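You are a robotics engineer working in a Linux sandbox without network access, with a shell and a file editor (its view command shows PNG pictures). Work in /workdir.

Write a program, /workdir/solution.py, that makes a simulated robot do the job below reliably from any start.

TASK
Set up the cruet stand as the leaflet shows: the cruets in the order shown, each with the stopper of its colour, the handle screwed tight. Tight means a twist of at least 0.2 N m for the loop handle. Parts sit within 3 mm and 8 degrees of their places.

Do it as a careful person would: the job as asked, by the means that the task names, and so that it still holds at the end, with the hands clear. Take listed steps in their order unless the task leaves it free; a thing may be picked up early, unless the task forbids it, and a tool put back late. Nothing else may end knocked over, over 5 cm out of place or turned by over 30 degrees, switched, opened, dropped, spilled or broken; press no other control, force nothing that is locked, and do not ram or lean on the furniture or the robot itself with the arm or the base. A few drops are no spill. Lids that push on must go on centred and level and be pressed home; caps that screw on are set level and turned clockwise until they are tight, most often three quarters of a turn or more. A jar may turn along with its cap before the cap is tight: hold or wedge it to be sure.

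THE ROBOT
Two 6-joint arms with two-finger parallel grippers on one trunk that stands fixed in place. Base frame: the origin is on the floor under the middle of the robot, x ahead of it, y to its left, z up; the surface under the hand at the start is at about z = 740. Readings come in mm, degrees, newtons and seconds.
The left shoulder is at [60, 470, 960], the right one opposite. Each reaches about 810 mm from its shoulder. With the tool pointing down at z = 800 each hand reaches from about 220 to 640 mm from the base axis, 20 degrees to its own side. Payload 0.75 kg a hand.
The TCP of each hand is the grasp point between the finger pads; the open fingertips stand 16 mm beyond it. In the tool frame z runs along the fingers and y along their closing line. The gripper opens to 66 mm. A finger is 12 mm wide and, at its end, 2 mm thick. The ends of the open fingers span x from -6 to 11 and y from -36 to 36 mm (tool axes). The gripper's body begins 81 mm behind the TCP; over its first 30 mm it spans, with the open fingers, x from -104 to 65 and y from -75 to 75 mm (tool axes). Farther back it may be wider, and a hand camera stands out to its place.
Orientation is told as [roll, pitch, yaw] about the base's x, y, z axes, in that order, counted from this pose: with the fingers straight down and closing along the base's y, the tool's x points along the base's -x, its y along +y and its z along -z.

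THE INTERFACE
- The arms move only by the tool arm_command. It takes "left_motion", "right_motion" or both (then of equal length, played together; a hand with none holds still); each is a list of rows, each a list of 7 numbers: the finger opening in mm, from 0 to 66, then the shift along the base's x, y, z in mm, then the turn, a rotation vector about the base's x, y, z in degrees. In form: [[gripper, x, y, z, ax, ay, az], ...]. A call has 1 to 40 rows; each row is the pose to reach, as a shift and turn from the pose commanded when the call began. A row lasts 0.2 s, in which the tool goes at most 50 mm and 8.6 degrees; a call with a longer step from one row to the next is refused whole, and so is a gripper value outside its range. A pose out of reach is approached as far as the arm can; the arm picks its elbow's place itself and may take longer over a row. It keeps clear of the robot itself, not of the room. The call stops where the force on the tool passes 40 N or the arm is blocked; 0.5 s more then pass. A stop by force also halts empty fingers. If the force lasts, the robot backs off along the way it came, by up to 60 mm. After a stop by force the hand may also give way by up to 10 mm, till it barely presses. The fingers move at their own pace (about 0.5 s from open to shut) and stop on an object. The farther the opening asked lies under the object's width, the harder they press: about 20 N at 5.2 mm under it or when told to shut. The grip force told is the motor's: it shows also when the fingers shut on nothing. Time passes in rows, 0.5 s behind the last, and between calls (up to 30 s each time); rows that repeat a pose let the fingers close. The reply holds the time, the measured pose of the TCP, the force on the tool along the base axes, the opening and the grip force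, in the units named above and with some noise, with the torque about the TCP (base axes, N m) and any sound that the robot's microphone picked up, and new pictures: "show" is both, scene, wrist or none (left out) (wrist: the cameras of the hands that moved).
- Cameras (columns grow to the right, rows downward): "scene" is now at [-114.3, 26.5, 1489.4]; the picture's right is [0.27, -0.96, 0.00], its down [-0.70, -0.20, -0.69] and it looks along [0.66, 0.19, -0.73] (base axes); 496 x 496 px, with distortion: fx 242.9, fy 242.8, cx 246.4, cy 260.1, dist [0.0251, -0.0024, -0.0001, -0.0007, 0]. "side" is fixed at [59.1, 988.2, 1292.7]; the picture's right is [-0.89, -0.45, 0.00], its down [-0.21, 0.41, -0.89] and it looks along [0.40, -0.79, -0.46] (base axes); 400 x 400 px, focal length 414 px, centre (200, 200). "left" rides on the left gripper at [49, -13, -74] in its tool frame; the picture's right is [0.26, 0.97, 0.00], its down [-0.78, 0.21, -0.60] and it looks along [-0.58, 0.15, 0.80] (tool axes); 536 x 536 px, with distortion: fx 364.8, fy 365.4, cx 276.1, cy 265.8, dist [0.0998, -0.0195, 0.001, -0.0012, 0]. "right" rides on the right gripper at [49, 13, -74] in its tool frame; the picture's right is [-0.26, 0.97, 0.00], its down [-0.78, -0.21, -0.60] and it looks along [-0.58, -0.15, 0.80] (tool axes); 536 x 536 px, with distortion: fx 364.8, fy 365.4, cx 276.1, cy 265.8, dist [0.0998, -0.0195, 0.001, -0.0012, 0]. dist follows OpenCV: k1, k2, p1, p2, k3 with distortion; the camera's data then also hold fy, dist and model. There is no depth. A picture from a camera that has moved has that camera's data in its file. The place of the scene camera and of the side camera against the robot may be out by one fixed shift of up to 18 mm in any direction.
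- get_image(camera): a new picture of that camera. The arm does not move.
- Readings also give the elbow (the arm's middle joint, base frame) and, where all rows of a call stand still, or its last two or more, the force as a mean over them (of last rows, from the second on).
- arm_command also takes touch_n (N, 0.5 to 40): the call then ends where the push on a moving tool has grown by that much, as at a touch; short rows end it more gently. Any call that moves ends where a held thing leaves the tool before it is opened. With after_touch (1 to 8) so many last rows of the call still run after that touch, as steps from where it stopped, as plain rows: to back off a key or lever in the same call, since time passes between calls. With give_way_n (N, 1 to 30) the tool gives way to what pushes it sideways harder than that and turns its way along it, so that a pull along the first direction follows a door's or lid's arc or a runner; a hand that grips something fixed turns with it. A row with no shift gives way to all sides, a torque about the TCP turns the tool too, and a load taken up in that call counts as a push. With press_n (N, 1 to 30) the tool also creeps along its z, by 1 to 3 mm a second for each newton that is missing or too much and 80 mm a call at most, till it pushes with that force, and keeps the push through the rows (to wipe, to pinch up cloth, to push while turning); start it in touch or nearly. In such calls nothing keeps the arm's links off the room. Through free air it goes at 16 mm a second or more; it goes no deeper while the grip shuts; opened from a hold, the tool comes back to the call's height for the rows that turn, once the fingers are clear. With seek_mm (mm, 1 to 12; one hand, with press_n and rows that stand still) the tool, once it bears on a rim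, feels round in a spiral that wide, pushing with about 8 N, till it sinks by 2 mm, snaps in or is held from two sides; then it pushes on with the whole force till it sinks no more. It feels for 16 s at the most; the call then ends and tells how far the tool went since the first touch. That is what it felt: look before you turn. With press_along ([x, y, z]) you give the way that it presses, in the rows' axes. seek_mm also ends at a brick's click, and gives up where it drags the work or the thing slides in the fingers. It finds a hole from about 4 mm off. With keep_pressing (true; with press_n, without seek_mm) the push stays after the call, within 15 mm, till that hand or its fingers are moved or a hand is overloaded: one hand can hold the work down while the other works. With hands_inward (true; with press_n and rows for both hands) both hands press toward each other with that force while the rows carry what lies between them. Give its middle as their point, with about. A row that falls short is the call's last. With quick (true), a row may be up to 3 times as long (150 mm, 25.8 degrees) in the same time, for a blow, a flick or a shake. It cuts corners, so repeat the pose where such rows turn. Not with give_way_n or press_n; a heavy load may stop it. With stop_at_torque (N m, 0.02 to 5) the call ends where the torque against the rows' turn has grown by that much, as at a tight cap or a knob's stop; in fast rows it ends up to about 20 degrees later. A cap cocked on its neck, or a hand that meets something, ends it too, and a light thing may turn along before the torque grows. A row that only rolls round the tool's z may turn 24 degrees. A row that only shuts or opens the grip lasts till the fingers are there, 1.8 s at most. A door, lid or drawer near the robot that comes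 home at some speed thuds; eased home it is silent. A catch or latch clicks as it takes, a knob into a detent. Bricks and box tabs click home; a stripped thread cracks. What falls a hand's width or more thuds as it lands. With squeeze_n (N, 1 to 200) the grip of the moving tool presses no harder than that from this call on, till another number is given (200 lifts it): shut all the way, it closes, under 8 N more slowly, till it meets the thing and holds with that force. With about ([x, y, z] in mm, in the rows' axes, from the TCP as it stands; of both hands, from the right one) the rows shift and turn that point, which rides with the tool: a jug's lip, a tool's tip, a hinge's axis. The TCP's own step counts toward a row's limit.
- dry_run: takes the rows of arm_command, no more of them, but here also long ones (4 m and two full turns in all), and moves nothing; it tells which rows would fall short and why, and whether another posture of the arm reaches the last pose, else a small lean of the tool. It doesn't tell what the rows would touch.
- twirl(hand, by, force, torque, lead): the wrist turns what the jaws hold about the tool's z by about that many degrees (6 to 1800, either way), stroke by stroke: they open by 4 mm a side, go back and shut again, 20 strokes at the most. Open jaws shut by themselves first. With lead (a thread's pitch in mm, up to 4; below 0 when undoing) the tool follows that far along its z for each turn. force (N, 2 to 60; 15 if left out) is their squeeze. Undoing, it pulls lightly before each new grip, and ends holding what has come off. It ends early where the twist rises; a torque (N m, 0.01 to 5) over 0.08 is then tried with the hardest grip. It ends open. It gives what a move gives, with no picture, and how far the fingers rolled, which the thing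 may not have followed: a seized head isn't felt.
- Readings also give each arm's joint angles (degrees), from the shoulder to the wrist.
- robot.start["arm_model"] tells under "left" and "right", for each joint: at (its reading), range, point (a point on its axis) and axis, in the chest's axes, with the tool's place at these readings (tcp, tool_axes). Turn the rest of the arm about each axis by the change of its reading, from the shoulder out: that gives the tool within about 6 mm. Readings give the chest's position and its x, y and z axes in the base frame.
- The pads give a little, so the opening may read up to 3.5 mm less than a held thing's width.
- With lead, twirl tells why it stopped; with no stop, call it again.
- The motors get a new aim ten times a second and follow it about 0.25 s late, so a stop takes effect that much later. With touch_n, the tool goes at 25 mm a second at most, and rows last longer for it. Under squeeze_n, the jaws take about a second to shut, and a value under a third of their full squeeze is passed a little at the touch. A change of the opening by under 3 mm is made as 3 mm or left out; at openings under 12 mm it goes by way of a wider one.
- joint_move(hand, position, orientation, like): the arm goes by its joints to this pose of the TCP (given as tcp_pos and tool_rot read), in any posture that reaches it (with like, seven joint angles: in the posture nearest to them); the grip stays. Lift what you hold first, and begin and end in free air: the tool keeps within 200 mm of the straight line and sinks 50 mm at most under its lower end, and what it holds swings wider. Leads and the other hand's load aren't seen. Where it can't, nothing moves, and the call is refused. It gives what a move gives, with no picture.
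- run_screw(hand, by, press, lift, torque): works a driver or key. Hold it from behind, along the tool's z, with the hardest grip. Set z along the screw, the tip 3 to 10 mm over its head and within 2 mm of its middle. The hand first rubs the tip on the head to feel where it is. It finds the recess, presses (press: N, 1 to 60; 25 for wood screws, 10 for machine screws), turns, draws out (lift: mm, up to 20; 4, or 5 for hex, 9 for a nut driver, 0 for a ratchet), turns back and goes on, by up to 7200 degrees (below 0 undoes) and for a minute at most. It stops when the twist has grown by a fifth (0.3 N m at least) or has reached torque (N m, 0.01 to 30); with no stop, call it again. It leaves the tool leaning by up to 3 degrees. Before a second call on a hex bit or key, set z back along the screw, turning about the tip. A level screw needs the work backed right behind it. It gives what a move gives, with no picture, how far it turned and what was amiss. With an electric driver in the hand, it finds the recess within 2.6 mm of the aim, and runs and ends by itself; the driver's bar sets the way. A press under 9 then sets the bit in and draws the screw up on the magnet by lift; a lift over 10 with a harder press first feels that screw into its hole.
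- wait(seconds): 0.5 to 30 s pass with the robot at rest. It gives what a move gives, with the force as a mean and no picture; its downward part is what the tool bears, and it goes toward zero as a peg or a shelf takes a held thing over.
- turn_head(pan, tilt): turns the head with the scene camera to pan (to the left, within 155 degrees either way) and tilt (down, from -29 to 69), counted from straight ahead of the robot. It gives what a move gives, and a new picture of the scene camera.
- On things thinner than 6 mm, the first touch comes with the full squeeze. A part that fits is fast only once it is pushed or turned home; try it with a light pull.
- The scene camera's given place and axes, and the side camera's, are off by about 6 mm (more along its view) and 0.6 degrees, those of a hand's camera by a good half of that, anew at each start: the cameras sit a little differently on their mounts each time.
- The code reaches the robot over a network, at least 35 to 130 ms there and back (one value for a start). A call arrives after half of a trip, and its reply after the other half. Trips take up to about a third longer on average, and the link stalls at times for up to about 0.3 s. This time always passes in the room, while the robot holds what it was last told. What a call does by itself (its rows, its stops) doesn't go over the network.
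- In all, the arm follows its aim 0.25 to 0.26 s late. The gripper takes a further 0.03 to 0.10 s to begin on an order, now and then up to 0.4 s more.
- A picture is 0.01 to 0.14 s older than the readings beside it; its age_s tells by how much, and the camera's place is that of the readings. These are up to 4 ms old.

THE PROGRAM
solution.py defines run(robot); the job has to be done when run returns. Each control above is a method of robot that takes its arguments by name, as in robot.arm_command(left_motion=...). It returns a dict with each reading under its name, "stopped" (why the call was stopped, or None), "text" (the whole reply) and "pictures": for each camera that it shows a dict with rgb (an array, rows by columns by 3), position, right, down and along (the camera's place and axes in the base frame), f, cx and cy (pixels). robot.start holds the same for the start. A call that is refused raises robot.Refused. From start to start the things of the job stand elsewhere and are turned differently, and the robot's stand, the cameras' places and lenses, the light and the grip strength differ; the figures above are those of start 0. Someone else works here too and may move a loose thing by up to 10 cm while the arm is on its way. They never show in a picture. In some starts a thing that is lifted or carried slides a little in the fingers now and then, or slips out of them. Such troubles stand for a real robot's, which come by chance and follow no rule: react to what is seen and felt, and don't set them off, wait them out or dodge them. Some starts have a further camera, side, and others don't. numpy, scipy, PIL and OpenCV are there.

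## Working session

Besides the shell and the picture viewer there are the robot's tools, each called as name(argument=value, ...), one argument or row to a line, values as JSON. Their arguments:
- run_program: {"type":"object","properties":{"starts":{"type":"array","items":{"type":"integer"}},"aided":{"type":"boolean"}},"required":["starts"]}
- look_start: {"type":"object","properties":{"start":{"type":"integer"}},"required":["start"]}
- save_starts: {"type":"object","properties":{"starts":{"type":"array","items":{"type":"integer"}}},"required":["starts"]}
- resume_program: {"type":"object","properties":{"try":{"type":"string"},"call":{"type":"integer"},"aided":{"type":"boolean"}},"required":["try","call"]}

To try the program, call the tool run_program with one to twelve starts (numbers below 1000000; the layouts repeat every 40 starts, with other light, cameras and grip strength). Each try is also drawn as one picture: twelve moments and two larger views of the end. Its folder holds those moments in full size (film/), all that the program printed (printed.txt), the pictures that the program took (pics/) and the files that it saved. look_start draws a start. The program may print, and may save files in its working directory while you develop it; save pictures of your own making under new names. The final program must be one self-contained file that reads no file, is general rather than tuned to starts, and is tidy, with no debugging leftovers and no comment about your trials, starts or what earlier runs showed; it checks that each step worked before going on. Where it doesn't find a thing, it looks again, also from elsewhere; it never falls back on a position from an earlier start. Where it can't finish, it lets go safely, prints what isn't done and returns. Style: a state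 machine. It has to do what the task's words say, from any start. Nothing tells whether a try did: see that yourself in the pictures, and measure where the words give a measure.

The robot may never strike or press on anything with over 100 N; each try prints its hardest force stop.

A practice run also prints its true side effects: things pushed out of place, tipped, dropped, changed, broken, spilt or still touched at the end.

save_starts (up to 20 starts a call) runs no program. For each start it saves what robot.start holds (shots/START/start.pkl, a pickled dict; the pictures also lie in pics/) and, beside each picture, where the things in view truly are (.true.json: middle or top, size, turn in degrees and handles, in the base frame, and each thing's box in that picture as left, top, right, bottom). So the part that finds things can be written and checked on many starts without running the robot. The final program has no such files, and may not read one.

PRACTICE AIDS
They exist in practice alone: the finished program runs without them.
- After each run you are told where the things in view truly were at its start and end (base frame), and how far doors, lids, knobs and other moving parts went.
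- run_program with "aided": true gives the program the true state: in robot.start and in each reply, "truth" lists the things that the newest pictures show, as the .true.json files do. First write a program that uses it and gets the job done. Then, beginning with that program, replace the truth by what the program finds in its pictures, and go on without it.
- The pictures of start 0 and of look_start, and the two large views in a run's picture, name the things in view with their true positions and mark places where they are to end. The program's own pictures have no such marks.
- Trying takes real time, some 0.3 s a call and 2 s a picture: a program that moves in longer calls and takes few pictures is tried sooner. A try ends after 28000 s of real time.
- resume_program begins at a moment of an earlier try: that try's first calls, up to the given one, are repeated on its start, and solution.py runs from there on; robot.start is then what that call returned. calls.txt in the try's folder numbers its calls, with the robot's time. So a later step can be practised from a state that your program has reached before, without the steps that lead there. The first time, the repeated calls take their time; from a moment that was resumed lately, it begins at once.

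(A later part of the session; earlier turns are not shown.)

```bash
cd /workdir && cat src/a_geom.py src/b_solids.py src/c_parts.py src/d_view.py
```

```text
import collections
import contextlib
import functools
import itertools

import cv2
import numpy as np
from scipy import ndimage
from scipy.spatial import ConvexHull
from scipy.spatial.distance import cdist
from scipy.spatial.transform import Rotation

# ---------------------------------------------------------------- geometry

UP = np.array([0.0, 0.0, 1.0])
TOOL_DOWN = np.diag([-1.0, 1.0, -1.0])


def unit(v):
    v = np.asarray(v, float)
    return v / np.maximum(np.linalg.norm(v, axis=-1, keepdims=True), 1e-12)


def norm(v):
    return float(np.linalg.norm(v))


def wrap(angle, period=360.0):
    return (angle + period / 2) % period - period / 2


def rot(vector):
    """Rotation matrix of a rotation vector in degrees."""
    return cv2.Rodrigues(np.radians(np.asarray(vector, float)))[0]


def rotvec(matrix):
    return Rotation.from_matrix(matrix).as_rotvec(degrees=True)


def rot_axis(index, angle):
    c, s = np.cos(np.radians(angle)), np.sin(np.radians(angle))
    i, j = (index + 1) % 3, (index + 2) % 3
    matrix = np.eye(3)
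    matrix[i, i], matrix[i, j], matrix[j, i], matrix[j, j] = c, -s, s, c
    return matrix


def swing(a, b):
    """The least rotation that takes direction a to direction b."""
    axis = np.cross(unit(a), unit(b))
    return rot(unit(axis) * np.degrees(np.arctan2(norm(axis), unit(a) @ unit(b))))


def angle_between(a, b):
    return float(np.degrees(np.arccos(np.clip(unit(a) @ unit(b), -1, 1))))


def heading(v):
    return float(np.degrees(np.arctan2(v[1], v[0])))


def direction(angle):
    return rot_axis(2, angle)[:, 0]


class Pose:
    """A rigid placement: rotation R and position p."""

    def __init__(self, p=(0, 0, 0), R=None):
        self.p = np.array(p, float)
        self.R = np.eye(3) if R is None else np.array(R, float)

    def __matmul__(self, other):
        return Pose(self.p + self.R @ other.p, self.R @ other.R)

    def __call__(self, points):
        return np.asarray(points, float) @ self.R.T + self.p

    @property
    def axis(self):
        return self.R[:, 2]

    def inverse(self):
        return Pose(-self.R.T @ self.p, self.R.T)

    def shifted(self, shift):
        return Pose(self.p + shift, self.R)

    def raised(self, height):
        return self.shifted(UP * height)

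    def turned(self, turn, about=None):
        about = self.p if about is None else about
        return Pose(about + turn @ (self.p - about), turn @ self.R)

    def toward(self, other, share):
        return Pose(self.p + share * (other.p - self.p), rot(share * rotvec(other.R @ self.R.T)) @ self.R)


def tool_axes(yaw, tilt=0.0):
    """Fingers down, closing line level, leaning by tilt so that they point along the heading yaw."""
    return rot_axis(2, yaw) @ rot_axis(1, -tilt) @ TOOL_DOWN


# ---------------------------------------------------------------- kinematics

UPPER_ARM = np.array([60.0, 0.0, 300.0])
FOREARM, HAND = 300.0, 199.7
FLANGE_TO_TOOL = np.array([[0.0, 0, 1], [0, 1, 0], [-1, 0, 0]])
JOINT_LOW = np.array([-175.0, -104, 2, -175, -105, -175])
JOINT_HIGH = np.array([175.0, 70, 152, 175, 126, 175])


class Chain:
    """The six joints of one arm."""

    def __init__(self, side):
        self.sign = -1.0 if side == "left" else 1.0
        self.shoulder = np.array([60.0, -470.0 * self.sign, 960.0])

    def links(self, q):
        """Each joint's point and axis, and the tool's pose."""
        R1 = rot_axis(2, self.sign * q[0])
        R2 = R1 @ rot_axis(1, q[1])
        R3 = R2 @ rot_axis(1, q[2] - 90)
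        R5 = R3 @ rot_axis(0, self.sign * q[3]) @ rot_axis(1, q[4])
        R6 = R5 @ rot_axis(0, self.sign * q[5])
        elbow = self.shoulder + R2 @ UPPER_ARM
        wrist = elbow + R3[:, 0] * FOREARM
        points = np.array([self.shoulder, self.shoulder, elbow, wrist, wrist, wrist])
        axes = np.array([self.sign * UP, R1[:, 1], R1[:, 1], self.sign * R3[:, 0], R5[:, 1], self.sign * R5[:, 0]])
        return points, axes, Pose(wrist + R6[:, 0] * HAND, R6 @ FLANGE_TO_TOOL)

    def forward(self, q):
        return self.links(q)[2]

    def inverse(self, pose, near=None):
        """Joint angles for a tool pose (wrist bent forward, or as in near); None out of reach."""
        d = pose.p - HAND * pose.axis - self.shoulder
        radius, span, upper = np.hypot(d[0], d[1]), norm(d), norm(UPPER_ARM)
        if not 60 < span < upper + FOREARM - 0.05:
            return None
        lift = np.arccos((upper ** 2 + span ** 2 - FOREARM ** 2) / (2 * upper * span))
        bend = np.arccos((upper ** 2 + FOREARM ** 2 - span ** 2) / (2 * upper * FOREARM))
        offset = np.degrees(np.arctan2(UPPER_ARM[0], UPPER_ARM[2]))
        q = np.zeros(6)
        q[0] = self.sign * heading(d)
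        q[1] = 90 - np.degrees(np.arctan2(d[2], radius) + lift) - offset
        q[2] = 180 - np.degrees(bend) + offset
        M = (rot_axis(2, self.sign * q[0]) @ rot_axis(1, q[1] + q[2] - 90)).T @ pose.R @ FLANGE_TO_TOOL.T
        q[3] = self.sign * np.degrees(np.arctan2(M[1, 0], -M[2, 0]))
        q[4] = np.degrees(np.arccos(np.clip(M[0, 0], -1, 1)))
        q[5] = self.sign * np.degrees(np.arctan2(M[0, 1], M[0, 2]))
        if near is None:
            return q
        options = [q, q * [1, 1, 1, 1, -1, 1] + [0, 0, 0, 180, 0, 180]]
        return min((near + wrap(o - near) for o in options), key=lambda o: norm(o - near))


# ---------------------------------------------------------------- solids and their edges

class Lathe:
    """A solid of revolution. The profile (radius, height) runs anticlockwise; creases are its drawn corners."""

    CELL = 0.25

    def __init__(self, profile, creases=(), place=None, spacing=2.5):
        self.profile = np.array(profile, float)
        self.place = place or Pose()
        r, z = self.profile.T
        self.low, self.size = z.min(), np.array([r.max(), np.ptp(z)])
        self.centre = self.place([0, 0, self.low + self.size[1] / 2])
        self.reach = float(np.hypot(self.size[0], self.size[1] / 2))
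        self.section = np.zeros((self.size[::-1] / self.CELL + 4).astype(int), np.uint8)
        outline = (self.profile - [0, self.low]) / self.CELL + [0, 1]
        cv2.fillPoly(self.section, [np.round(outline * 16).astype(np.int32)], 1, shift=4)
        self.section = cv2.erode(self.section, np.ones((3, 3), np.uint8)).astype(bool)
        step = np.roll(self.profile, -1, 0) - self.profile
        corners = [(k, a) for k in range(len(r)) if r[k] > 0
                   for a in np.linspace(0, 2 * np.pi, int(2 * np.pi * r[k] / spacing) + 4, endpoint=False)]
        counts = np.maximum(np.round(np.linalg.norm(step, axis=1) / spacing), 1).astype(int)
        sides = [(k, (i + 0.5) / n, s) for k, n in enumerate(counts) if r[k] + np.roll(r, -1)[k] > 0
                 for i in range(n) for s in (-1, 1)]
        self.corner, self.corner_angle = np.array([c[0] for c in corners]), np.array([c[1] for c in corners])
        self.side, self.side_share, self.side_sign = (np.array(column) for column in zip(*sides))
        self.crease = np.isin(self.corner, list(creases))

    def edges(self, eye):
        """Points, tangents and outward normals of the edges; which are outline, and which are drawn at all."""
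        eye = self.place.inverse()(eye)
        distance, bearing = max(np.hypot(eye[0], eye[1]), 1e-6), np.arctan2(eye[1], eye[0])
        step = np.roll(self.profile, -1, 0) - self.profile
        normal = unit(step[:, ::-1] * [1, -1])

        def spun(rz, angle):
            return np.c_[rz[:, 0] * np.cos(angle), rz[:, 0] * np.sin(angle), rz[:, 1]]

        k, angle = self.corner, self.corner_angle
        points = spun(self.profile[k], angle)
        before, after = spun(normal[k - 1], angle), spun(normal[k], angle)
        front_before, front_after = ((before * (eye - points)).sum(1) > 0), ((after * (eye - points)).sum(1) > 0)
        convex = (normal[k - 1] * step[k]).sum(1) < 0
        outline = (front_before != front_after) & convex
        drawn = outline | (self.crease & front_before & front_after)
        rims = points, np.c_[-np.sin(angle), np.cos(angle), 0 * angle], unit(before + after), outline, drawn

        k = self.side
        rz = self.profile[k] + step[k] * self.side_share[:, None]
        slope = normal[k, 1] / np.where(abs(normal[k, 0]) < 1e-9, 1e-9, normal[k, 0])
        cosine = (rz[:, 0] - slope * (eye[2] - rz[:, 1])) / distance
        angle = bearing + self.side_sign * np.arccos(np.clip(cosine, -1, 1))
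        drawn = (abs(cosine) < 1) & (normal[k, 0] > 0)
        limbs = spun(rz, angle), spun(unit(step[k]), angle), spun(normal[k], angle), drawn, drawn

        points, tangents, normals, outline, drawn = (np.concatenate(pair) for pair in zip(rims, limbs))
        return self.place(points), tangents @ self.place.R.T, normals @ self.place.R.T, outline, drawn

    def pieces(self):
        """Sets of points whose convex hulls together make up the solid's surface."""
        angles = np.arange(20) * np.pi / 10
        circles = [self.place(np.c_[r * np.cos(angles), r * np.sin(angles), z + 0 * angles]) for r, z in self.profile]
        return [np.r_[a, b] for a, b in zip(circles, circles[1:])]

    def hides(self, eye, points):
        hidden = np.zeros(len(points), bool)
        length = np.linalg.norm(points - eye, axis=1)
        rays = (points - eye) / length[:, None]
        middle = rays @ (self.centre - eye)
        half = np.sqrt(np.maximum(self.reach ** 2 - norm(self.centre - eye) ** 2 + middle ** 2, 0))
        first, last = middle - half, np.minimum(middle + half, length - 0.3)
        near = (half > 0) & (last > first)
        if near.any():
            depth = first[near, None] + (last - first)[near, None] * np.linspace(0, 1, 32)
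            local = self.place.inverse()(eye) + (rays[near] @ self.place.R)[:, None] * depth[..., None]
            rows = np.clip((local[..., 2] - self.low) / self.CELL + 1.5, 0, self.section.shape[0] - 1).astype(int)
            columns = np.minimum(np.hypot(local[..., 0], local[..., 1]) / self.CELL + 0.5, self.section.shape[1] - 1)
            hidden[near] = self.section[rows, columns.astype(int)].any(1)
        return hidden


class Wire:
    """Straight edges, each from one point to another."""

    def __init__(self, segments, spacing=1.5):
        self.segments = np.array(segments, float)
        counts = np.linalg.norm(self.segments[:, 1] - self.segments[:, 0], axis=1) // spacing + 1
        self.index = np.repeat(np.arange(len(counts)), counts.astype(int))
        self.share = np.concatenate([(np.arange(n) + 0.5) / n for n in counts])[:, None]

    def edges(self, eye):
        a, b = self.segments[self.index, 0], self.segments[self.index, 1]
        drawn = np.ones(len(a), bool)
        return a + self.share * (b - a), unit(b - a), np.zeros_like(a), ~drawn, drawn

    def pieces(self):
        return []

    def hides(self, eye, points):
        return np.zeros(len(points), bool)


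class Convex(Wire):
    """The convex hull of some corners, with the given straight edges."""

    def __init__(self, corners, segments=None, spacing=1.5):
        super().__init__([corners[:2]] if segments is None else segments, spacing)
        self.corners, self.planes = corners, ConvexHull(corners).equations

    def pieces(self):
        return [np.linspace(self.corners[:, None], self.corners[None], 7).reshape(-1, 3)]

    def hides(self, eye, points):
        start = self.planes[:, :3] @ eye + self.planes[:, 3] + 0.15
        rate = (points - eye) @ self.planes[:, :3].T
        cross = -start / np.where(abs(rate) < 1e-9, 1e-9, rate)
        return np.where(rate < 0, cross, 0).max(1) < np.where(rate >= 0, cross, 1).min(1)


class Shape:
    """A rigid thing made of solids. A round one looks the same however it is turned about its z."""

    def __init__(self, solids, middle, is_round=False):
        self.solids, self.middle, self.is_round = solids, np.array([0.0, 0.0, middle]), is_round
        self.pieces = [piece for solid in solids for piece in solid.pieces()]
        self.area = np.ptp(np.concatenate(self.pieces), axis=0)[1:].prod()

    def edges(self, eye):
        return [np.concatenate(column) for column in zip(*(solid.edges(eye) for solid in self.solids))]

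    def hides(self, eye, points):
        return np.any([solid.hides(eye, points) for solid in self.solids], axis=0)


def square(side, height):
    return np.array([[x * side / 2, y * side / 2, height] for x, y in ((1, 1), (-1, 1), (-1, -1), (1, -1))])


def loop_of(corners):
    return list(zip(corners, np.roll(corners, -1, 0)))


# ---------------------------------------------------------------- the parts and the fingers (mm)

TABLE = 740.0
DISC_TOP, FRAME_SEAT, POST_TOP, HANDLE_SEAT, STUD_TOP = 15.0, 41.5, 62.3, 63.6, 77.0
RING_OFFSET, RING_HEIGHT, HUB_HEIGHT = 33.0, 8.2, 22.0
CRUET_HEIGHT, PEG_LENGTH, BLOCK_HEIGHT = 90.0, 13.7, 24.0
LOOP_CENTRE, LOOP_RADIUS, LOOP_TUBE = 77.0, 19.0, 3.7
PLAN_VIEW_HEIGHT, PLAN_VIEW_SETBACK, LEAFLET_HEIGHT = 62.0, 33.0, 270.0
RINGS = [np.array([x * RING_OFFSET, y * RING_OFFSET, 0]) for x, y in ((1, 1), (1, -1), (-1, -1), (-1, 1))]  # clockwise


def make_box(low, high, spacing):
    return Convex(np.r_[low, high], loop_of(low) + loop_of(high) + list(zip(low, high)), spacing)


POST = make_box(square(9.5, FRAME_SEAT), square(9.5, POST_TOP), 1.0)
POST_ANY_WAY = Convex(np.concatenate([POST.corners @ rot_axis(2, yaw) for yaw in (0, 30, 60)]), [(UP * 45, UP * 50)])


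def make_stand(post):
    return Shape([
        post,
        Lathe([(0, 0), (72.3, 0), (73.4, 12.6), (72.2, DISC_TOP), (0, DISC_TOP)], [2, 3], spacing=4),
        Lathe([(0, DISC_TOP), (13, DISC_TOP), (8, 20.8), (8, 38.4), (11.1, 39.4), (11.1, FRAME_SEAT), (0, FRAME_SEAT)],
              [1, 5], spacing=2),
        Lathe([(0, POST_TOP), (2.6, POST_TOP), (2.6, 76.4), (2, STUD_TOP), (0, STUD_TOP)], spacing=1.5)], 40)


def make_frame():
    ring = [(19.8, 0), (23.5, 0), (23.5, RING_HEIGHT), (21, RING_HEIGHT), (19.8, 6.7)]
    hub = [(0, 0), (11.6, 0), (11.6, 21.4), (11, HUB_HEIGHT), (0, HUB_HEIGHT)]
    return Shape([Lathe(ring, [2, 3], Pose(centre), spacing=3) for centre in RINGS]
                 + [Lathe(hub, [3], spacing=2), Wire(loop_of(square(10.1, HUB_HEIGHT + 0.01)))], 10)


def make_cruet():
    return Shape([Lathe([(0, 0), (16.8, 0), (18.6, 2.7), (18.6, 51.7), (16.6, 60.4), (9.9, 69.3), (9.8, 73.5),
                         (9.8, 84.9), (11.2, 88), (11.2, CRUET_HEIGHT), (7.1, CRUET_HEIGHT), (6, 88.8), (6, 70),
                         (0, 70)], [9, 11], spacing=2)], 50, is_round=True)


def make_stopper():
    return Shape([Lathe([(0, 0), (4.5, 0), (5.3, 1.3), (5.3, PEG_LENGTH), (8.7, PEG_LENGTH), (8.7, 15.7), (5.4, 16.6),
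                         (10.2, 20.8), (10.2, 31), (4, 38), (2.9, 39.5), (0, 39.5)], [9, 10], spacing=1.2)],
                 20, is_round=True)


def make_handle():
    angles = np.arange(16) * np.pi / 8
    stem = [(3, 0), (13.9, 0), (13.9, 3.1), (7.3, 8.1), (5, 45.1), (7.9, 52.2), (4.2, 59.6), (0, 59.6), (0, 12), (3, 12)]
    tube = np.c_[LOOP_RADIUS + LOOP_TUBE * np.cos(angles), LOOP_TUBE * np.sin(angles)]
    return Shape([Lathe(stem, [0, 1, 2, 3], spacing=2),
                  Lathe(tube, place=Pose([0, 0, LOOP_CENTRE], rot_axis(1, 90)), spacing=2)], 50)


def make_block():
    return Shape([make_box(square(1, 0) * [200, 45, 1], square(1, BLOCK_HEIGHT) * [200, 45, 1], 3.0)], 12)


SHAPES = {"stand": make_stand(POST_ANY_WAY), "frame": make_frame(), "cruet": make_cruet(), "stopper": make_stopper(),
          "handle": make_handle(), "block": make_block()}

FINGER_TIP = np.array([[8.8, -0.15, 16], [-1.2, -0.15, 16], [8.8, 1.35, 16], [-1.2, 1.35, 16]])
FINGER_BACK = np.array([[24, 5.35, -45], [-22.1, 5.35, -45], [21.3, 27.15, -45], [-22.1, 27.15, -45]])


def make_fingers(opening, swell=0.0):
    """The two wedges in the tool's frame, grown by swell on every side."""
    grow = swell * np.array([[1, -1, 1], [-1, -1, 1], [1, 1, 1], [-1, 1, 1]])
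    wedges = []
    for side in (1, -1):
        tip, back = ((corners + grow + [0, opening / 2, 0]) * [1, side, 1] for corners in (FINGER_TIP, FINGER_BACK))
        drawn = [(tip[0], tip[1]), (tip[1], back[1]), (tip[2], tip[2] + 0.6 * (back[2] - tip[2]))]
        wedges.append(Convex(np.r_[tip, tip + 1.5 * (back - tip)], drawn))
    return Shape(wedges, 0)


# ---------------------------------------------------------------- pictures, and fitting shapes to them

def spread(shift, turn):
    """A covariance of a pose from its standard deviations in mm and degrees."""
    return np.diag(np.r_[np.ones(3) * shift, np.ones(3) * turn] ** 2)


def pose_change(old, new, shape):
    return np.r_[new(shape.middle) - old(shape.middle), rotvec(new.R @ old.R.T)]


def changed_pose(pose, change, shape):
    return pose.turned(rot(change[3:]), pose(shape.middle)).shifted(change[:3])


class Sighting:
    """A shape fitted to a picture: its pose, what the edges alone say of it, and how well they bear it out."""

    def __init__(self, pose, information=np.zeros((6, 6)), pull=np.zeros(6), match=0.0, share=0.0):
        self.pose, self.information, self.pull, self.match, self.share = pose, information, pull, match, share


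class View:
    """One picture with its camera. Blockers are the (shape, pose) pairs that may hide what is looked for."""

    def __init__(self, picture, pose=None):
        u, _, vt = np.linalg.svd(np.array([picture["right"], picture["down"], picture["along"]], float).T)
        self.pose = pose or Pose(picture["position"], u @ vt)
        self.focal = np.array([picture["f"], picture.get("fy", picture["f"])])
        self.centre = np.array([picture["cx"], picture["cy"]])
        self.dist = np.array(picture.get("dist", np.zeros(5)), float)
        self.rgb = picture["rgb"]
        self.size = self.rgb.shape[0]
        self.smooth = cv2.GaussianBlur(self.rgb.astype(np.float32), (0, 0), 0.7)
        soft = cv2.GaussianBlur(self.smooth, (0, 0), 0.8)
        gx, gy = cv2.Sobel(soft, -1, 1, 0) / 8, cv2.Sobel(soft, -1, 0, 1) / 8
        xx, xy, yy = (gx * gx).mean(2), (gx * gy).mean(2), (gy * gy).mean(2)
        self.grain = 3 * np.sqrt(np.percentile(xx + yy, 25)) + 0.3
        self.edge_maps = np.zeros((8, self.size, self.size), np.float32)
        for k in range(8):
            c, s = np.cos(k * np.pi / 8), np.sin(k * np.pi / 8)
            across = np.maximum(c * c * xx + 2 * c * s * xy + s * s * yy, 0)
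            contrast = np.sqrt(across) - np.sqrt(np.maximum(xx + yy - across, 0))
            self.edge_maps[k] = cv2.GaussianBlur(contrast / (np.sqrt(xx + yy) + self.grain), (0, 0), 1.0)

    def project(self, points):
        local = (np.asarray(points, float) - self.pose.p) @ self.pose.R
        depth = np.maximum(local[..., 2], 1e-3)
        x, y = np.clip(local[..., 0] / depth, -1.6, 1.6), np.clip(local[..., 1] / depth, -1.6, 1.6)
        k1, k2, p1, p2, _ = self.dist
        r2 = x * x + y * y
        gain = 1 + k1 * r2 + k2 * r2 * r2
        return np.stack([x * gain + 2 * p1 * x * y + p2 * (r2 + 2 * x * x),
                         y * gain + p1 * (r2 + 2 * y * y) + 2 * p2 * x * y], -1) * self.focal + self.centre

    def rays(self, pixels):
        matrix = np.array([[self.focal[0], 0, self.centre[0]], [0, self.focal[1], self.centre[1]], [0, 0, 1]])
        xy = cv2.undistortPoints(np.array(pixels, float).reshape(-1, 1, 2), matrix, self.dist)[:, 0]
        return unit(np.c_[xy, np.ones(len(xy))] @ self.pose.R.T)

    def on_level(self, pixels, height):
        rays = self.rays(pixels)
        return self.pose.p + rays * (height - self.pose.p[2]) / np.minimum(rays[:, 2:], -1e-3)

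    def inside(self, pixels, border=4):
        return ((pixels >= border) & (pixels <= self.size - 1 - border)).all(-1)

    def sample(self, image, pixels):
        return cv2.remap(image, pixels.astype(np.float32), None, cv2.INTER_LINEAR, borderMode=cv2.BORDER_REPLICATE)

    def clear(self, points, blockers):
        """Which points the camera sees."""
        seen = self.inside(self.project(points))
        for shape, pose in blockers:
            if seen.any():
                back = pose.inverse()
                seen[seen] = ~shape.hides(back(self.pose.p), back(points[seen]))
        return seen

    def silhouette(self, bodies):
        """The pixels that these (shape, pose) pairs cover, holes and all."""
        mask = np.zeros((self.size, self.size), np.uint8)
        for shape, pose in bodies:
            pixels = np.round(self.project(pose(np.concatenate(shape.pieces))) * 8).astype(np.int32)
            for piece in np.split(pixels, np.cumsum([len(piece) for piece in shape.pieces])[:-1]):
                cv2.fillConvexPoly(mask, cv2.convexHull(piece), 1, shift=3)
        return mask.astype(bool)

    def contour(self, shape, pose, blockers):
        """The edge points that show, their pixels and normals in the picture, and their share of all edges."""
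        eye = pose.inverse()(self.pose.p)
        points, tangents, _, _, drawn = shape.edges(eye)
        drawn[drawn] = ~shape.hides(eye, points[drawn])
        points, tangents = pose(points[drawn]), tangents[drawn] @ pose.R.T
        seen = self.clear(points, blockers)
        pixels = self.project(points[seen])
        along = self.project(points[seen] + 0.1 * tangents[seen]) - pixels
        return points[seen], pixels, unit(along[:, ::-1] * [1, -1]), seen.sum() / max(len(seen), 1)

    def scores(self, pixels, normals):
        """How clearly an edge with that normal runs through each pixel, from -1 to 1."""
        bins = np.round(np.arctan2(normals[..., 1], normals[..., 0]) / np.pi * 8).astype(int) % 8
        cells = np.clip(np.round(pixels).astype(int), 0, self.size - 1)
        return self.edge_maps[bins, cells[..., 1], cells[..., 0]]

    def slide(self, shape, pose, reach, blockers):
        """The pose moved across the picture, by up to reach mm, to where the most edges agree."""
        points, pixels, normals, _ = self.contour(shape, pose, blockers)
        if len(points) < 10:
            return pose
        middle = points.mean(0)
        radius = int(np.clip(reach * self.focal[0] / norm(middle - self.pose.p), 2, 80))
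        maps = np.pad(self.edge_maps, ((0, 0), (radius, radius), (radius, radius)))
        bins = np.round(np.arctan2(normals[:, 1], normals[:, 0]) / np.pi * 8).astype(int) % 8
        steps = np.arange(-radius, radius + 1)
        total = -0.04 * len(points) * (steps[:, None] ** 2 + steps ** 2) / radius ** 2
        for (x, y), k in zip(np.round(pixels).astype(int), bins):
            total += maps[k, y:y + len(steps), x:x + len(steps)]
        y, x = np.unravel_index(total.argmax(), total.shape)
        pixel = self.project(middle)
        return pose.turned(swing(*self.rays([pixel, pixel + [steps[x], steps[y]]])), self.pose.p)

    def crossings(self, pixels, normals, length):
        """Where edges cross each normal within length pixels, and a weight for each."""
        steps = np.arange(-length - 1.5, length + 1.6, 0.5)
        line = pixels[:, None] + steps[None, :, None] * normals[:, None]
        beside = (normals[:, ::-1] * [1, -1])[:, None]
        profile = np.mean([self.sample(self.smooth, line + a * beside) for a in (-1.2, 0, 1.2)], axis=0)
        slope = np.sqrt(((profile[:, 2:] - profile[:, :-2]) ** 2).mean(2))
        slope = ndimage.convolve1d(slope, [0.25, 0.5, 0.25], axis=1)
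        a, b, c = slope[:, :-2], slope[:, 1:-1], slope[:, 2:]
        places = steps[2:-2] + 0.25 * np.clip((a - c) / np.minimum(a - 2 * b + c, -1e-6), -1, 1)
        strength = b * b / (b * b + self.grain ** 2) * np.sqrt(b / (b.max(1, keepdims=True) + 1e-6))
        return places, strength * ((b > a) & (b >= c))

    def fit(self, shape, expected, covariance, blockers, pose=None, lengths=(7, 4, 2.5)):
        """Refines a pose on the picture's edges, held to the expected pose as firmly as the covariance says."""
        pose, prior = pose or expected, np.linalg.inv(covariance)
        for length in lengths:
            points, pixels, normals, _ = self.contour(shape, pose, blockers)
            if len(points) < 10:
                return Sighting(expected)
            places, strength = self.crossings(pixels, normals, length)
            rates = np.stack([((self.project(points + 0.1 * e) - pixels) * normals).sum(1) * 10 for e in np.eye(3)], 1)
            rates = np.c_[rates, np.radians(np.cross(points - pose(shape.middle), rates))]
            worth = min(1.0, 180 / norm(points.mean(0) - self.pose.p)) / 3
            so_far, change = pose_change(expected, pose, shape), np.zeros(6)
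            for width in np.geomspace(length / 2, max(length / 6, 0.6), 8):
                votes = strength * np.exp(-0.5 * ((places - (rates @ change)[:, None]) / width) ** 2)
                weighted = rates.T * worth * votes.sum(1) / (votes.sum(1) + 0.15)
                information, pull = weighted @ rates, weighted @ ((votes * places).sum(1) / (votes.sum(1) + 1e-9))
                change = np.linalg.solve(information + prior, pull - prior @ so_far)
            pose = changed_pose(pose, change, shape)
        points, pixels, normals, share = self.contour(shape, pose, blockers)
        match = float(self.scores(pixels, normals).sum() / (len(points) + 5))
        return Sighting(pose, information, pull - information @ change, match, share)


def find_mount(picture, tool, opening):
    """The hand camera's pose in the tool's frame, from where the open fingers show, and how well they match."""
    view, fingers = View(picture), make_fingers(opening)
    view.pose = tool.inverse() @ view.pose
    points, _, normals, _ = view.contour(fingers, Pose(), [])
    near_tip = points[:, 2] > -15
    steps = np.arange(-13, 13.1, 1.3)
    shifts = np.array(list(itertools.product(steps, repeat=3)))
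    scores = view.scores(view.project(points[near_tip] + shifts[:, None]), normals[near_tip][None]).mean(1)
    best = Pose(shifts[np.argmax(scores - 0.0003 * (shifts ** 2).sum(1))])
    sighting = view.fit(fingers, Pose(), spread(3.5, 0.3), [], best, lengths=(10, 6, 4, 3))
    return sighting.pose.inverse() @ view.pose, sighting.match
```

```bash
cd /workdir && cat src/e_arm.py src/f_world.py
```

```text
# ---------------------------------------------------------------- moving an arm

REVERSAL = np.array([0.05, 0.1, 1.0, 0.03, 0.03, 0.03])  # over so many degrees a joint's friction turns round


class Setback(Exception):
    """A step did not work out; the job looks again and goes on."""


class Arm:
    """One arm. Its joints read wrong by an offset, and by a small part that holds only near one posture."""

    def __init__(self, robot, side):
        self.robot, self.side, self.chain = robot, side, Chain(side)
        self.read(robot.start)
        self.offset, self.local, self.anchor = np.zeros(6), np.zeros(6), self.reading
        self.relax()
        self.opening, self.held = 66.0, None
        self.mount, self.mount_match = find_mount(robot.start["pictures"][side], self.pose, self.width)

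    def read(self, reply):
        turn = Rotation.from_euler("xyz", reply[self.side + "_tool_rot"], degrees=True).as_matrix()
        coarse = np.array(reply[self.side + "_joint angles"])[[0, 1, 3, 4, 5, 6]]
        fine = self.chain.inverse(Pose(reply[self.side + "_tcp_pos"], turn @ TOOL_DOWN), coarse)
        self.reading = coarse if fine is None or abs(fine - coarse).max() > 0.5 else fine
        self.reply, self.width = reply, reply[self.side + "_gripper_width"]
        self.force, self.moment = np.array(reply[self.side + "_force"]), np.array(reply[self.side + "_moment"])

    def memory(self, reading):
        return np.exp(-abs(reading - self.anchor).max() / 30)

    def corrected(self, reading):
        return reading + self.offset + self.local * self.memory(reading)

    @property
    def angles(self):
        return self.corrected(self.reading)

    @property
    def pose(self):
        return self.chain.forward(self.angles)

    @property
    def wound(self):
        """How far the last joint is turned clockwise."""
        return self.chain.sign * self.angles[5]

    def lead(self, angles, way):
        """By how much the commands lead the joints against friction and weight; way is 1 forward, -1 backward."""
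        points, _, pose = self.chain.links(angles)
        masses = np.array([points[2], points[3], points[3] + 110 * pose.axis]) - points[0]
        weight = masses @ direction(self.chain.sign * angles[0]) @ [0.5, 0.4, 1.0]
        backward = np.array([-0.15, -0.3 - 0.0026 * weight, -0.62, -0.2, -0.34, -0.08])
        forward = np.array([0.15, -0.1, 0.03, 0.17, 0.24, 0.16])
        return (forward + backward + way * (forward - backward)) / 2

    def follow(self, path, **options):
        """Plays true joint angles, a row each. Tells why it was stopped, if it was."""
        error, previous, surplus = self.angles - self.reading, self.angles, self.surplus
        poses = [self.chain.forward(self.command)]
        for angles in path:
            step, previous = angles - previous, angles
            way = np.clip(self.way + step / REVERSAL, -1, 1)
            self.way, surplus = way, surplus * np.exp(-abs(step) / 8) * (way * self.way >= 0)
            self.command = angles - error + self.lead(angles, self.way) + surplus
            last, pose = poses[-1], self.chain.forward(self.command)
            parts = int(max(norm(pose.p - last.p) / 48, norm(rotvec(pose.R @ last.R.T)) / 8.3)) + 1
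            poses += [last.toward(pose, part / parts) for part in range(1, parts + 1)]
        for first in range(0, len(poses) - 1, 40):
            rows = [[float(v) for v in (self.opening, *(pose.p - poses[first].p), *rotvec(pose.R @ poses[first].R.T))]
                    for pose in poses[first + 1:first + 41]]
            try:
                self.read(self.robot.arm_command(**{self.side + "_motion": rows}, **options))
            except self.robot.Refused as refusal:
                raise Setback("a move was refused: %s" % refusal) from refusal
            if self.reply["stopped"]:
                break
        self.surplus = np.clip(self.command - self.reading - self.lead(self.angles, self.way), -2, 2)
        stopped = self.reply["stopped"]
        if stopped or "press_n" in options:
            self.relax()
        return stopped

    def solve(self, pose, near=None):
        angles = self.chain.inverse(pose, self.angles if near is None else near)
        if angles is None:
            raise Setback("a pose is out of reach")
        return angles

    def line(self, target, step):
        """Joint angles along the straight way to a pose, slowing toward its end."""
        start, path = self.pose, [self.angles]
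        count = int(max(norm(target.p - start.p) / step, norm(rotvec(target.R @ start.R.T)) / 6)) + 2
        for share in 1 - (1 - np.arange(1, count + 1) / count) ** 1.5:
            path.append(self.solve(start.toward(target, share), path[-1]))
        return path[1:]

    def run(self, path):
        stopped = self.follow(path)
        if stopped:
            raise Setback("the %s arm was stopped: %s" % (self.side, stopped))
        if norm(self.chain.forward(path[-1]).p - self.pose.p) > 30:
            self.relax()
            raise Setback("the %s arm did not get there" % self.side)

    def go(self, target, step=25):
        self.run(self.line(target, step))

    def arc(self, goal, bulge=np.zeros(3)):
        """Joint angles on the way to these, all joints in step, with the middle shifted by bulge. None out of reach."""
        start, path = self.angles, []
        count = int(max((norm(self.chain.forward(goal).p - self.pose.p) + 2 * norm(bulge)) / 32, abs(goal - start).max() / 5.5)) + 3
        for phase in np.pi * np.arange(1, count + 1) / count:
            angles = start + (goal - start) * (1 - np.cos(phase)) / 2
            if bulge.any():
                angles = self.chain.inverse(self.chain.forward(angles).shifted(bulge * np.sin(phase)), angles)
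                if angles is None or angles[4] < 12 or (angles < JOINT_LOW + 4).any() or (angles > JOINT_HIGH - 4).any():
                    return None
            path.append(angles)
        return path

    def roll(self, angle, step):
        """Joint angles that turn the tool clockwise about its own axis by the last joint alone."""
        shares = np.linspace(0, 1, int(abs(angle) / step) + 1)[1:]
        return [self.angles + [0, 0, 0, 0, 0, self.chain.sign * angle * share] for share in shares]

    def carrying(self, point, shift, level=False):
        """Joint angles that shift a point of the tool by the large joints alone, since the wrist sticks and slips.

        A level shift leaves the height free and spares the shoulder, which has the most play."""
        angles, goal = self.angles, self.pose(point) + shift
        joints, ways = ([0, 2], [0, 1]) if level else ([0, 1, 2], [0, 1, 2])
        for _ in range(3):
            points, axes, pose = self.chain.links(angles)
            rates = np.radians(np.cross(axes, pose(point) - points))[np.ix_(joints, ways)]
            angles[joints] += np.linalg.solve(rates @ rates.T + 0.01 * np.eye(len(joints)), rates @ (goal - pose(point))[ways])
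        return angles

    def sinking(self, point, depth):
        """Joint angles that lower a point of the tool with the wrist at rest, so that it can't stray while the shoulder sticks."""
        return [self.carrying(point, -way * UP) for way in np.linspace(0, depth, 7)[1:]]

    def settle(self, target, point=(0, 0, 0), within=0.6, height_within=2.5, leeway=0.0, tries=8):
        """Works a point of the tool to where it is when the tool has the target pose, always coming from above.

        Each time it has sunk too far, it may end higher by leeway."""
        for _ in range(2):
            if norm(rotvec(target.R @ self.pose.R.T)) > 1.5:
                self.run([self.solve(target)] * 2)
        slack = 0
        for _ in range(tries):
            miss = target(point) - self.pose(point)
            if miss[2] > height_within:
                self.run([self.carrying(point, miss + 12 * UP)] * 2)
                miss, slack = target(point) - self.pose(point), slack + leeway
            level = -height_within - slack < miss[2] < height_within
            if level and norm(miss[:2]) < within:
                break
            share = 0.8 if self.way[1] > 0 else 0.45  # a shoulder that turns round runs on by some millimetres
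            self.run([self.carrying(point, miss * [1, 1, share], level)] * 2)

    def relax(self):
        """Sets the command to where the arm is, so that it neither pushes nor springs."""
        position, turn, like = (self.reply[self.side + key] for key in ("_tcp_pos", "_tool_rot", "_joint angles"))
        self.command, self.way, self.surplus = self.reading, np.zeros(6), np.zeros(6)
        with contextlib.suppress(self.robot.Refused):
            self.read(self.robot.joint_move(hand=self.side, position=position, orientation=turn, like=like))

    def set_opening(self, opening, **options):
        self.opening = opening
        self.follow([self.angles] * 3, **options)

    def take_picture(self):
        stopped = self.follow([self.angles], show="wrist")
        return Shot(self, (self.robot.get_image(camera=self.side) if stopped else self.reply)["pictures"][self.side])


class Shot(View):
    """A picture of a hand's camera. Its pose follows what is learnt of the arm's errors, also later on."""

    def __init__(self, arm, picture):
        super().__init__(picture)
        self.arm, self.reading, self.width, self.tints, self.verdicts = arm, arm.reading, arm.width, None, {}
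        self.locate()

    def locate(self):
        self.angles = self.arm.corrected(self.reading)
        self.tool = self.arm.chain.forward(self.angles)
        self.pose = self.tool @ self.arm.mount


# ---------------------------------------------------------------- what is known of the things and the arms' errors

JOINT_OFFSETS = np.array([0.8, 0.8, 0.9, 2.5, 1.3, 1.5])
LOCAL_ERRORS = np.array([0.12, 0.2, 0.2, 0.25, 0.25, 0.3])


class Thing:
    """A part of the set. It has a pose while it is known to rest somewhere, and a grip while a hand holds it."""

    def __init__(self, kind, colour=None):
        self.kind, self.colour, self.shape = kind, colour, SHAPES[kind]
        self.name = "%s %s" % (colour, kind) if colour else kind
        self.pose = self.grip = None
        self.seated, self.false_places, self.failed_holds = False, [], collections.Counter()

    @property
    def middle(self):
        return self.pose(self.shape.middle)


class World:
    """A Kalman filter over the poses of the things and the joint errors of both arms."""

    def __init__(self, arms, things):
        self.arms, self.things = arms, things
        self.block = {arm: np.arange(12) + 12 * k for k, arm in enumerate(arms)}
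        self.block.update({thing: np.arange(6) + 12 * len(arms) + 6 * k for k, thing in enumerate(things)})
        self.covariance = np.diag(np.r_[np.tile(np.r_[JOINT_OFFSETS, LOCAL_ERRORS], len(arms)), np.ones(6 * len(things))] ** 2)

    def put(self, thing, pose, covariance):
        block = self.block[thing]
        self.covariance[block], self.covariance[:, block] = 0, 0
        self.covariance[np.ix_(block, block)] = covariance
        thing.pose = pose

    def loosen(self, things, shift, turn, height=0.0):
        """These things may have slid together over the table."""
        rates = np.zeros((len(self.covariance), 3))
        for thing in things:
            arm = thing.pose(thing.shape.middle) - things[0].pose.p
            rates[self.block[thing]] = [[shift, 0, -np.radians(turn) * arm[1]], [0, shift, np.radians(turn) * arm[0]],
                                        [0, 0, 0], [0, 0, 0], [0, 0, 0], [0, 0, turn]]
            self.covariance[self.block[thing][2], self.block[thing][2]] += height ** 2
        self.covariance += rates @ rates.T

    def enter(self, shot):
        """Turns to a picture: what was learnt of the arm's local error elsewhere fades."""
        arm = shot.arm
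        block, kept = self.block[arm][6:], arm.memory(shot.reading)
        self.covariance[block] *= kept
        self.covariance[:, block] *= kept
        self.covariance[block, block] += (1 - kept ** 2) * LOCAL_ERRORS ** 2
        arm.local, arm.anchor = arm.local * kept, shot.reading
        shot.locate()

    def rates(self, shot, thing):
        """How each error moves the thing as the camera sees it."""
        points, axes, _ = shot.arm.chain.links(shot.angles)
        joints = np.r_[np.radians(np.cross(axes, thing.middle - points)).T, axes.T]
        rates = np.zeros((6, len(self.covariance)))
        rates[:, self.block[shot.arm]], rates[:, self.block[thing]] = np.tile(-joints, 2), np.eye(6)
        return rates

    def doubt(self, shot, thing):
        rates = self.rates(shot, thing)
        return rates @ self.covariance @ rates.T + spread(0.5, 0.5)

    def learn(self, shot, thing, sighting):
        """Takes a sighting in, unless it is at odds with what is known."""
        sight = sighting.pose(thing.shape.middle) - shot.pose.p
        noise = np.linalg.inv(sighting.information + np.linalg.inv(spread(30, 30)))
        miss = pose_change(thing.pose, sighting.pose, thing.shape) + noise @ sighting.pull
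        noise += spread(0.15 + 0.001 * norm(sight), 0.5)
        noise[:3, :3] += np.outer(sight, sight) * (0.008 + 0.4 / thing.shape.area ** 0.5 * norm(sight) / 200) ** 2
        rates = self.rates(shot, thing)
        weight = np.linalg.inv(rates @ self.covariance @ rates.T + noise)
        if miss @ weight @ miss > 30:
            return False
        gain = self.covariance @ rates.T @ weight
        change = gain @ miss
        self.covariance -= gain @ rates @ self.covariance
        self.covariance = (self.covariance + self.covariance.T) / 2
        for arm in self.arms:
            arm.offset, arm.local = arm.offset + change[self.block[arm][:6]], arm.local + change[self.block[arm][6:]]
        for each in self.things:
            if each.pose:
                each.pose = changed_pose(each.pose, change[self.block[each]], each.shape)
        shot.locate()
        return True

    def blockers(self, shot, apart=None):
        placed = [(thing.shape, thing.pose) for thing in self.things if thing.pose and thing is not apart]
        held = [(thing.shape, shot.tool @ thing.grip) for thing in [shot.arm.held] if thing and thing is not apart]
        return [(make_fingers(shot.width, 0.6), shot.tool)] + held + placed

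    def sight(self, shot, thing):
        """Fits a thing near where it is thought to be."""
        doubt, blockers = self.doubt(shot, thing), self.blockers(shot, thing)
        pose = shot.slide(thing.shape, thing.pose, 3 * np.sqrt(np.linalg.eigvalsh(doubt[:3, :3])[-1]), blockers)
        return shot.fit(thing.shape, thing.pose, doubt, blockers, pose)
```

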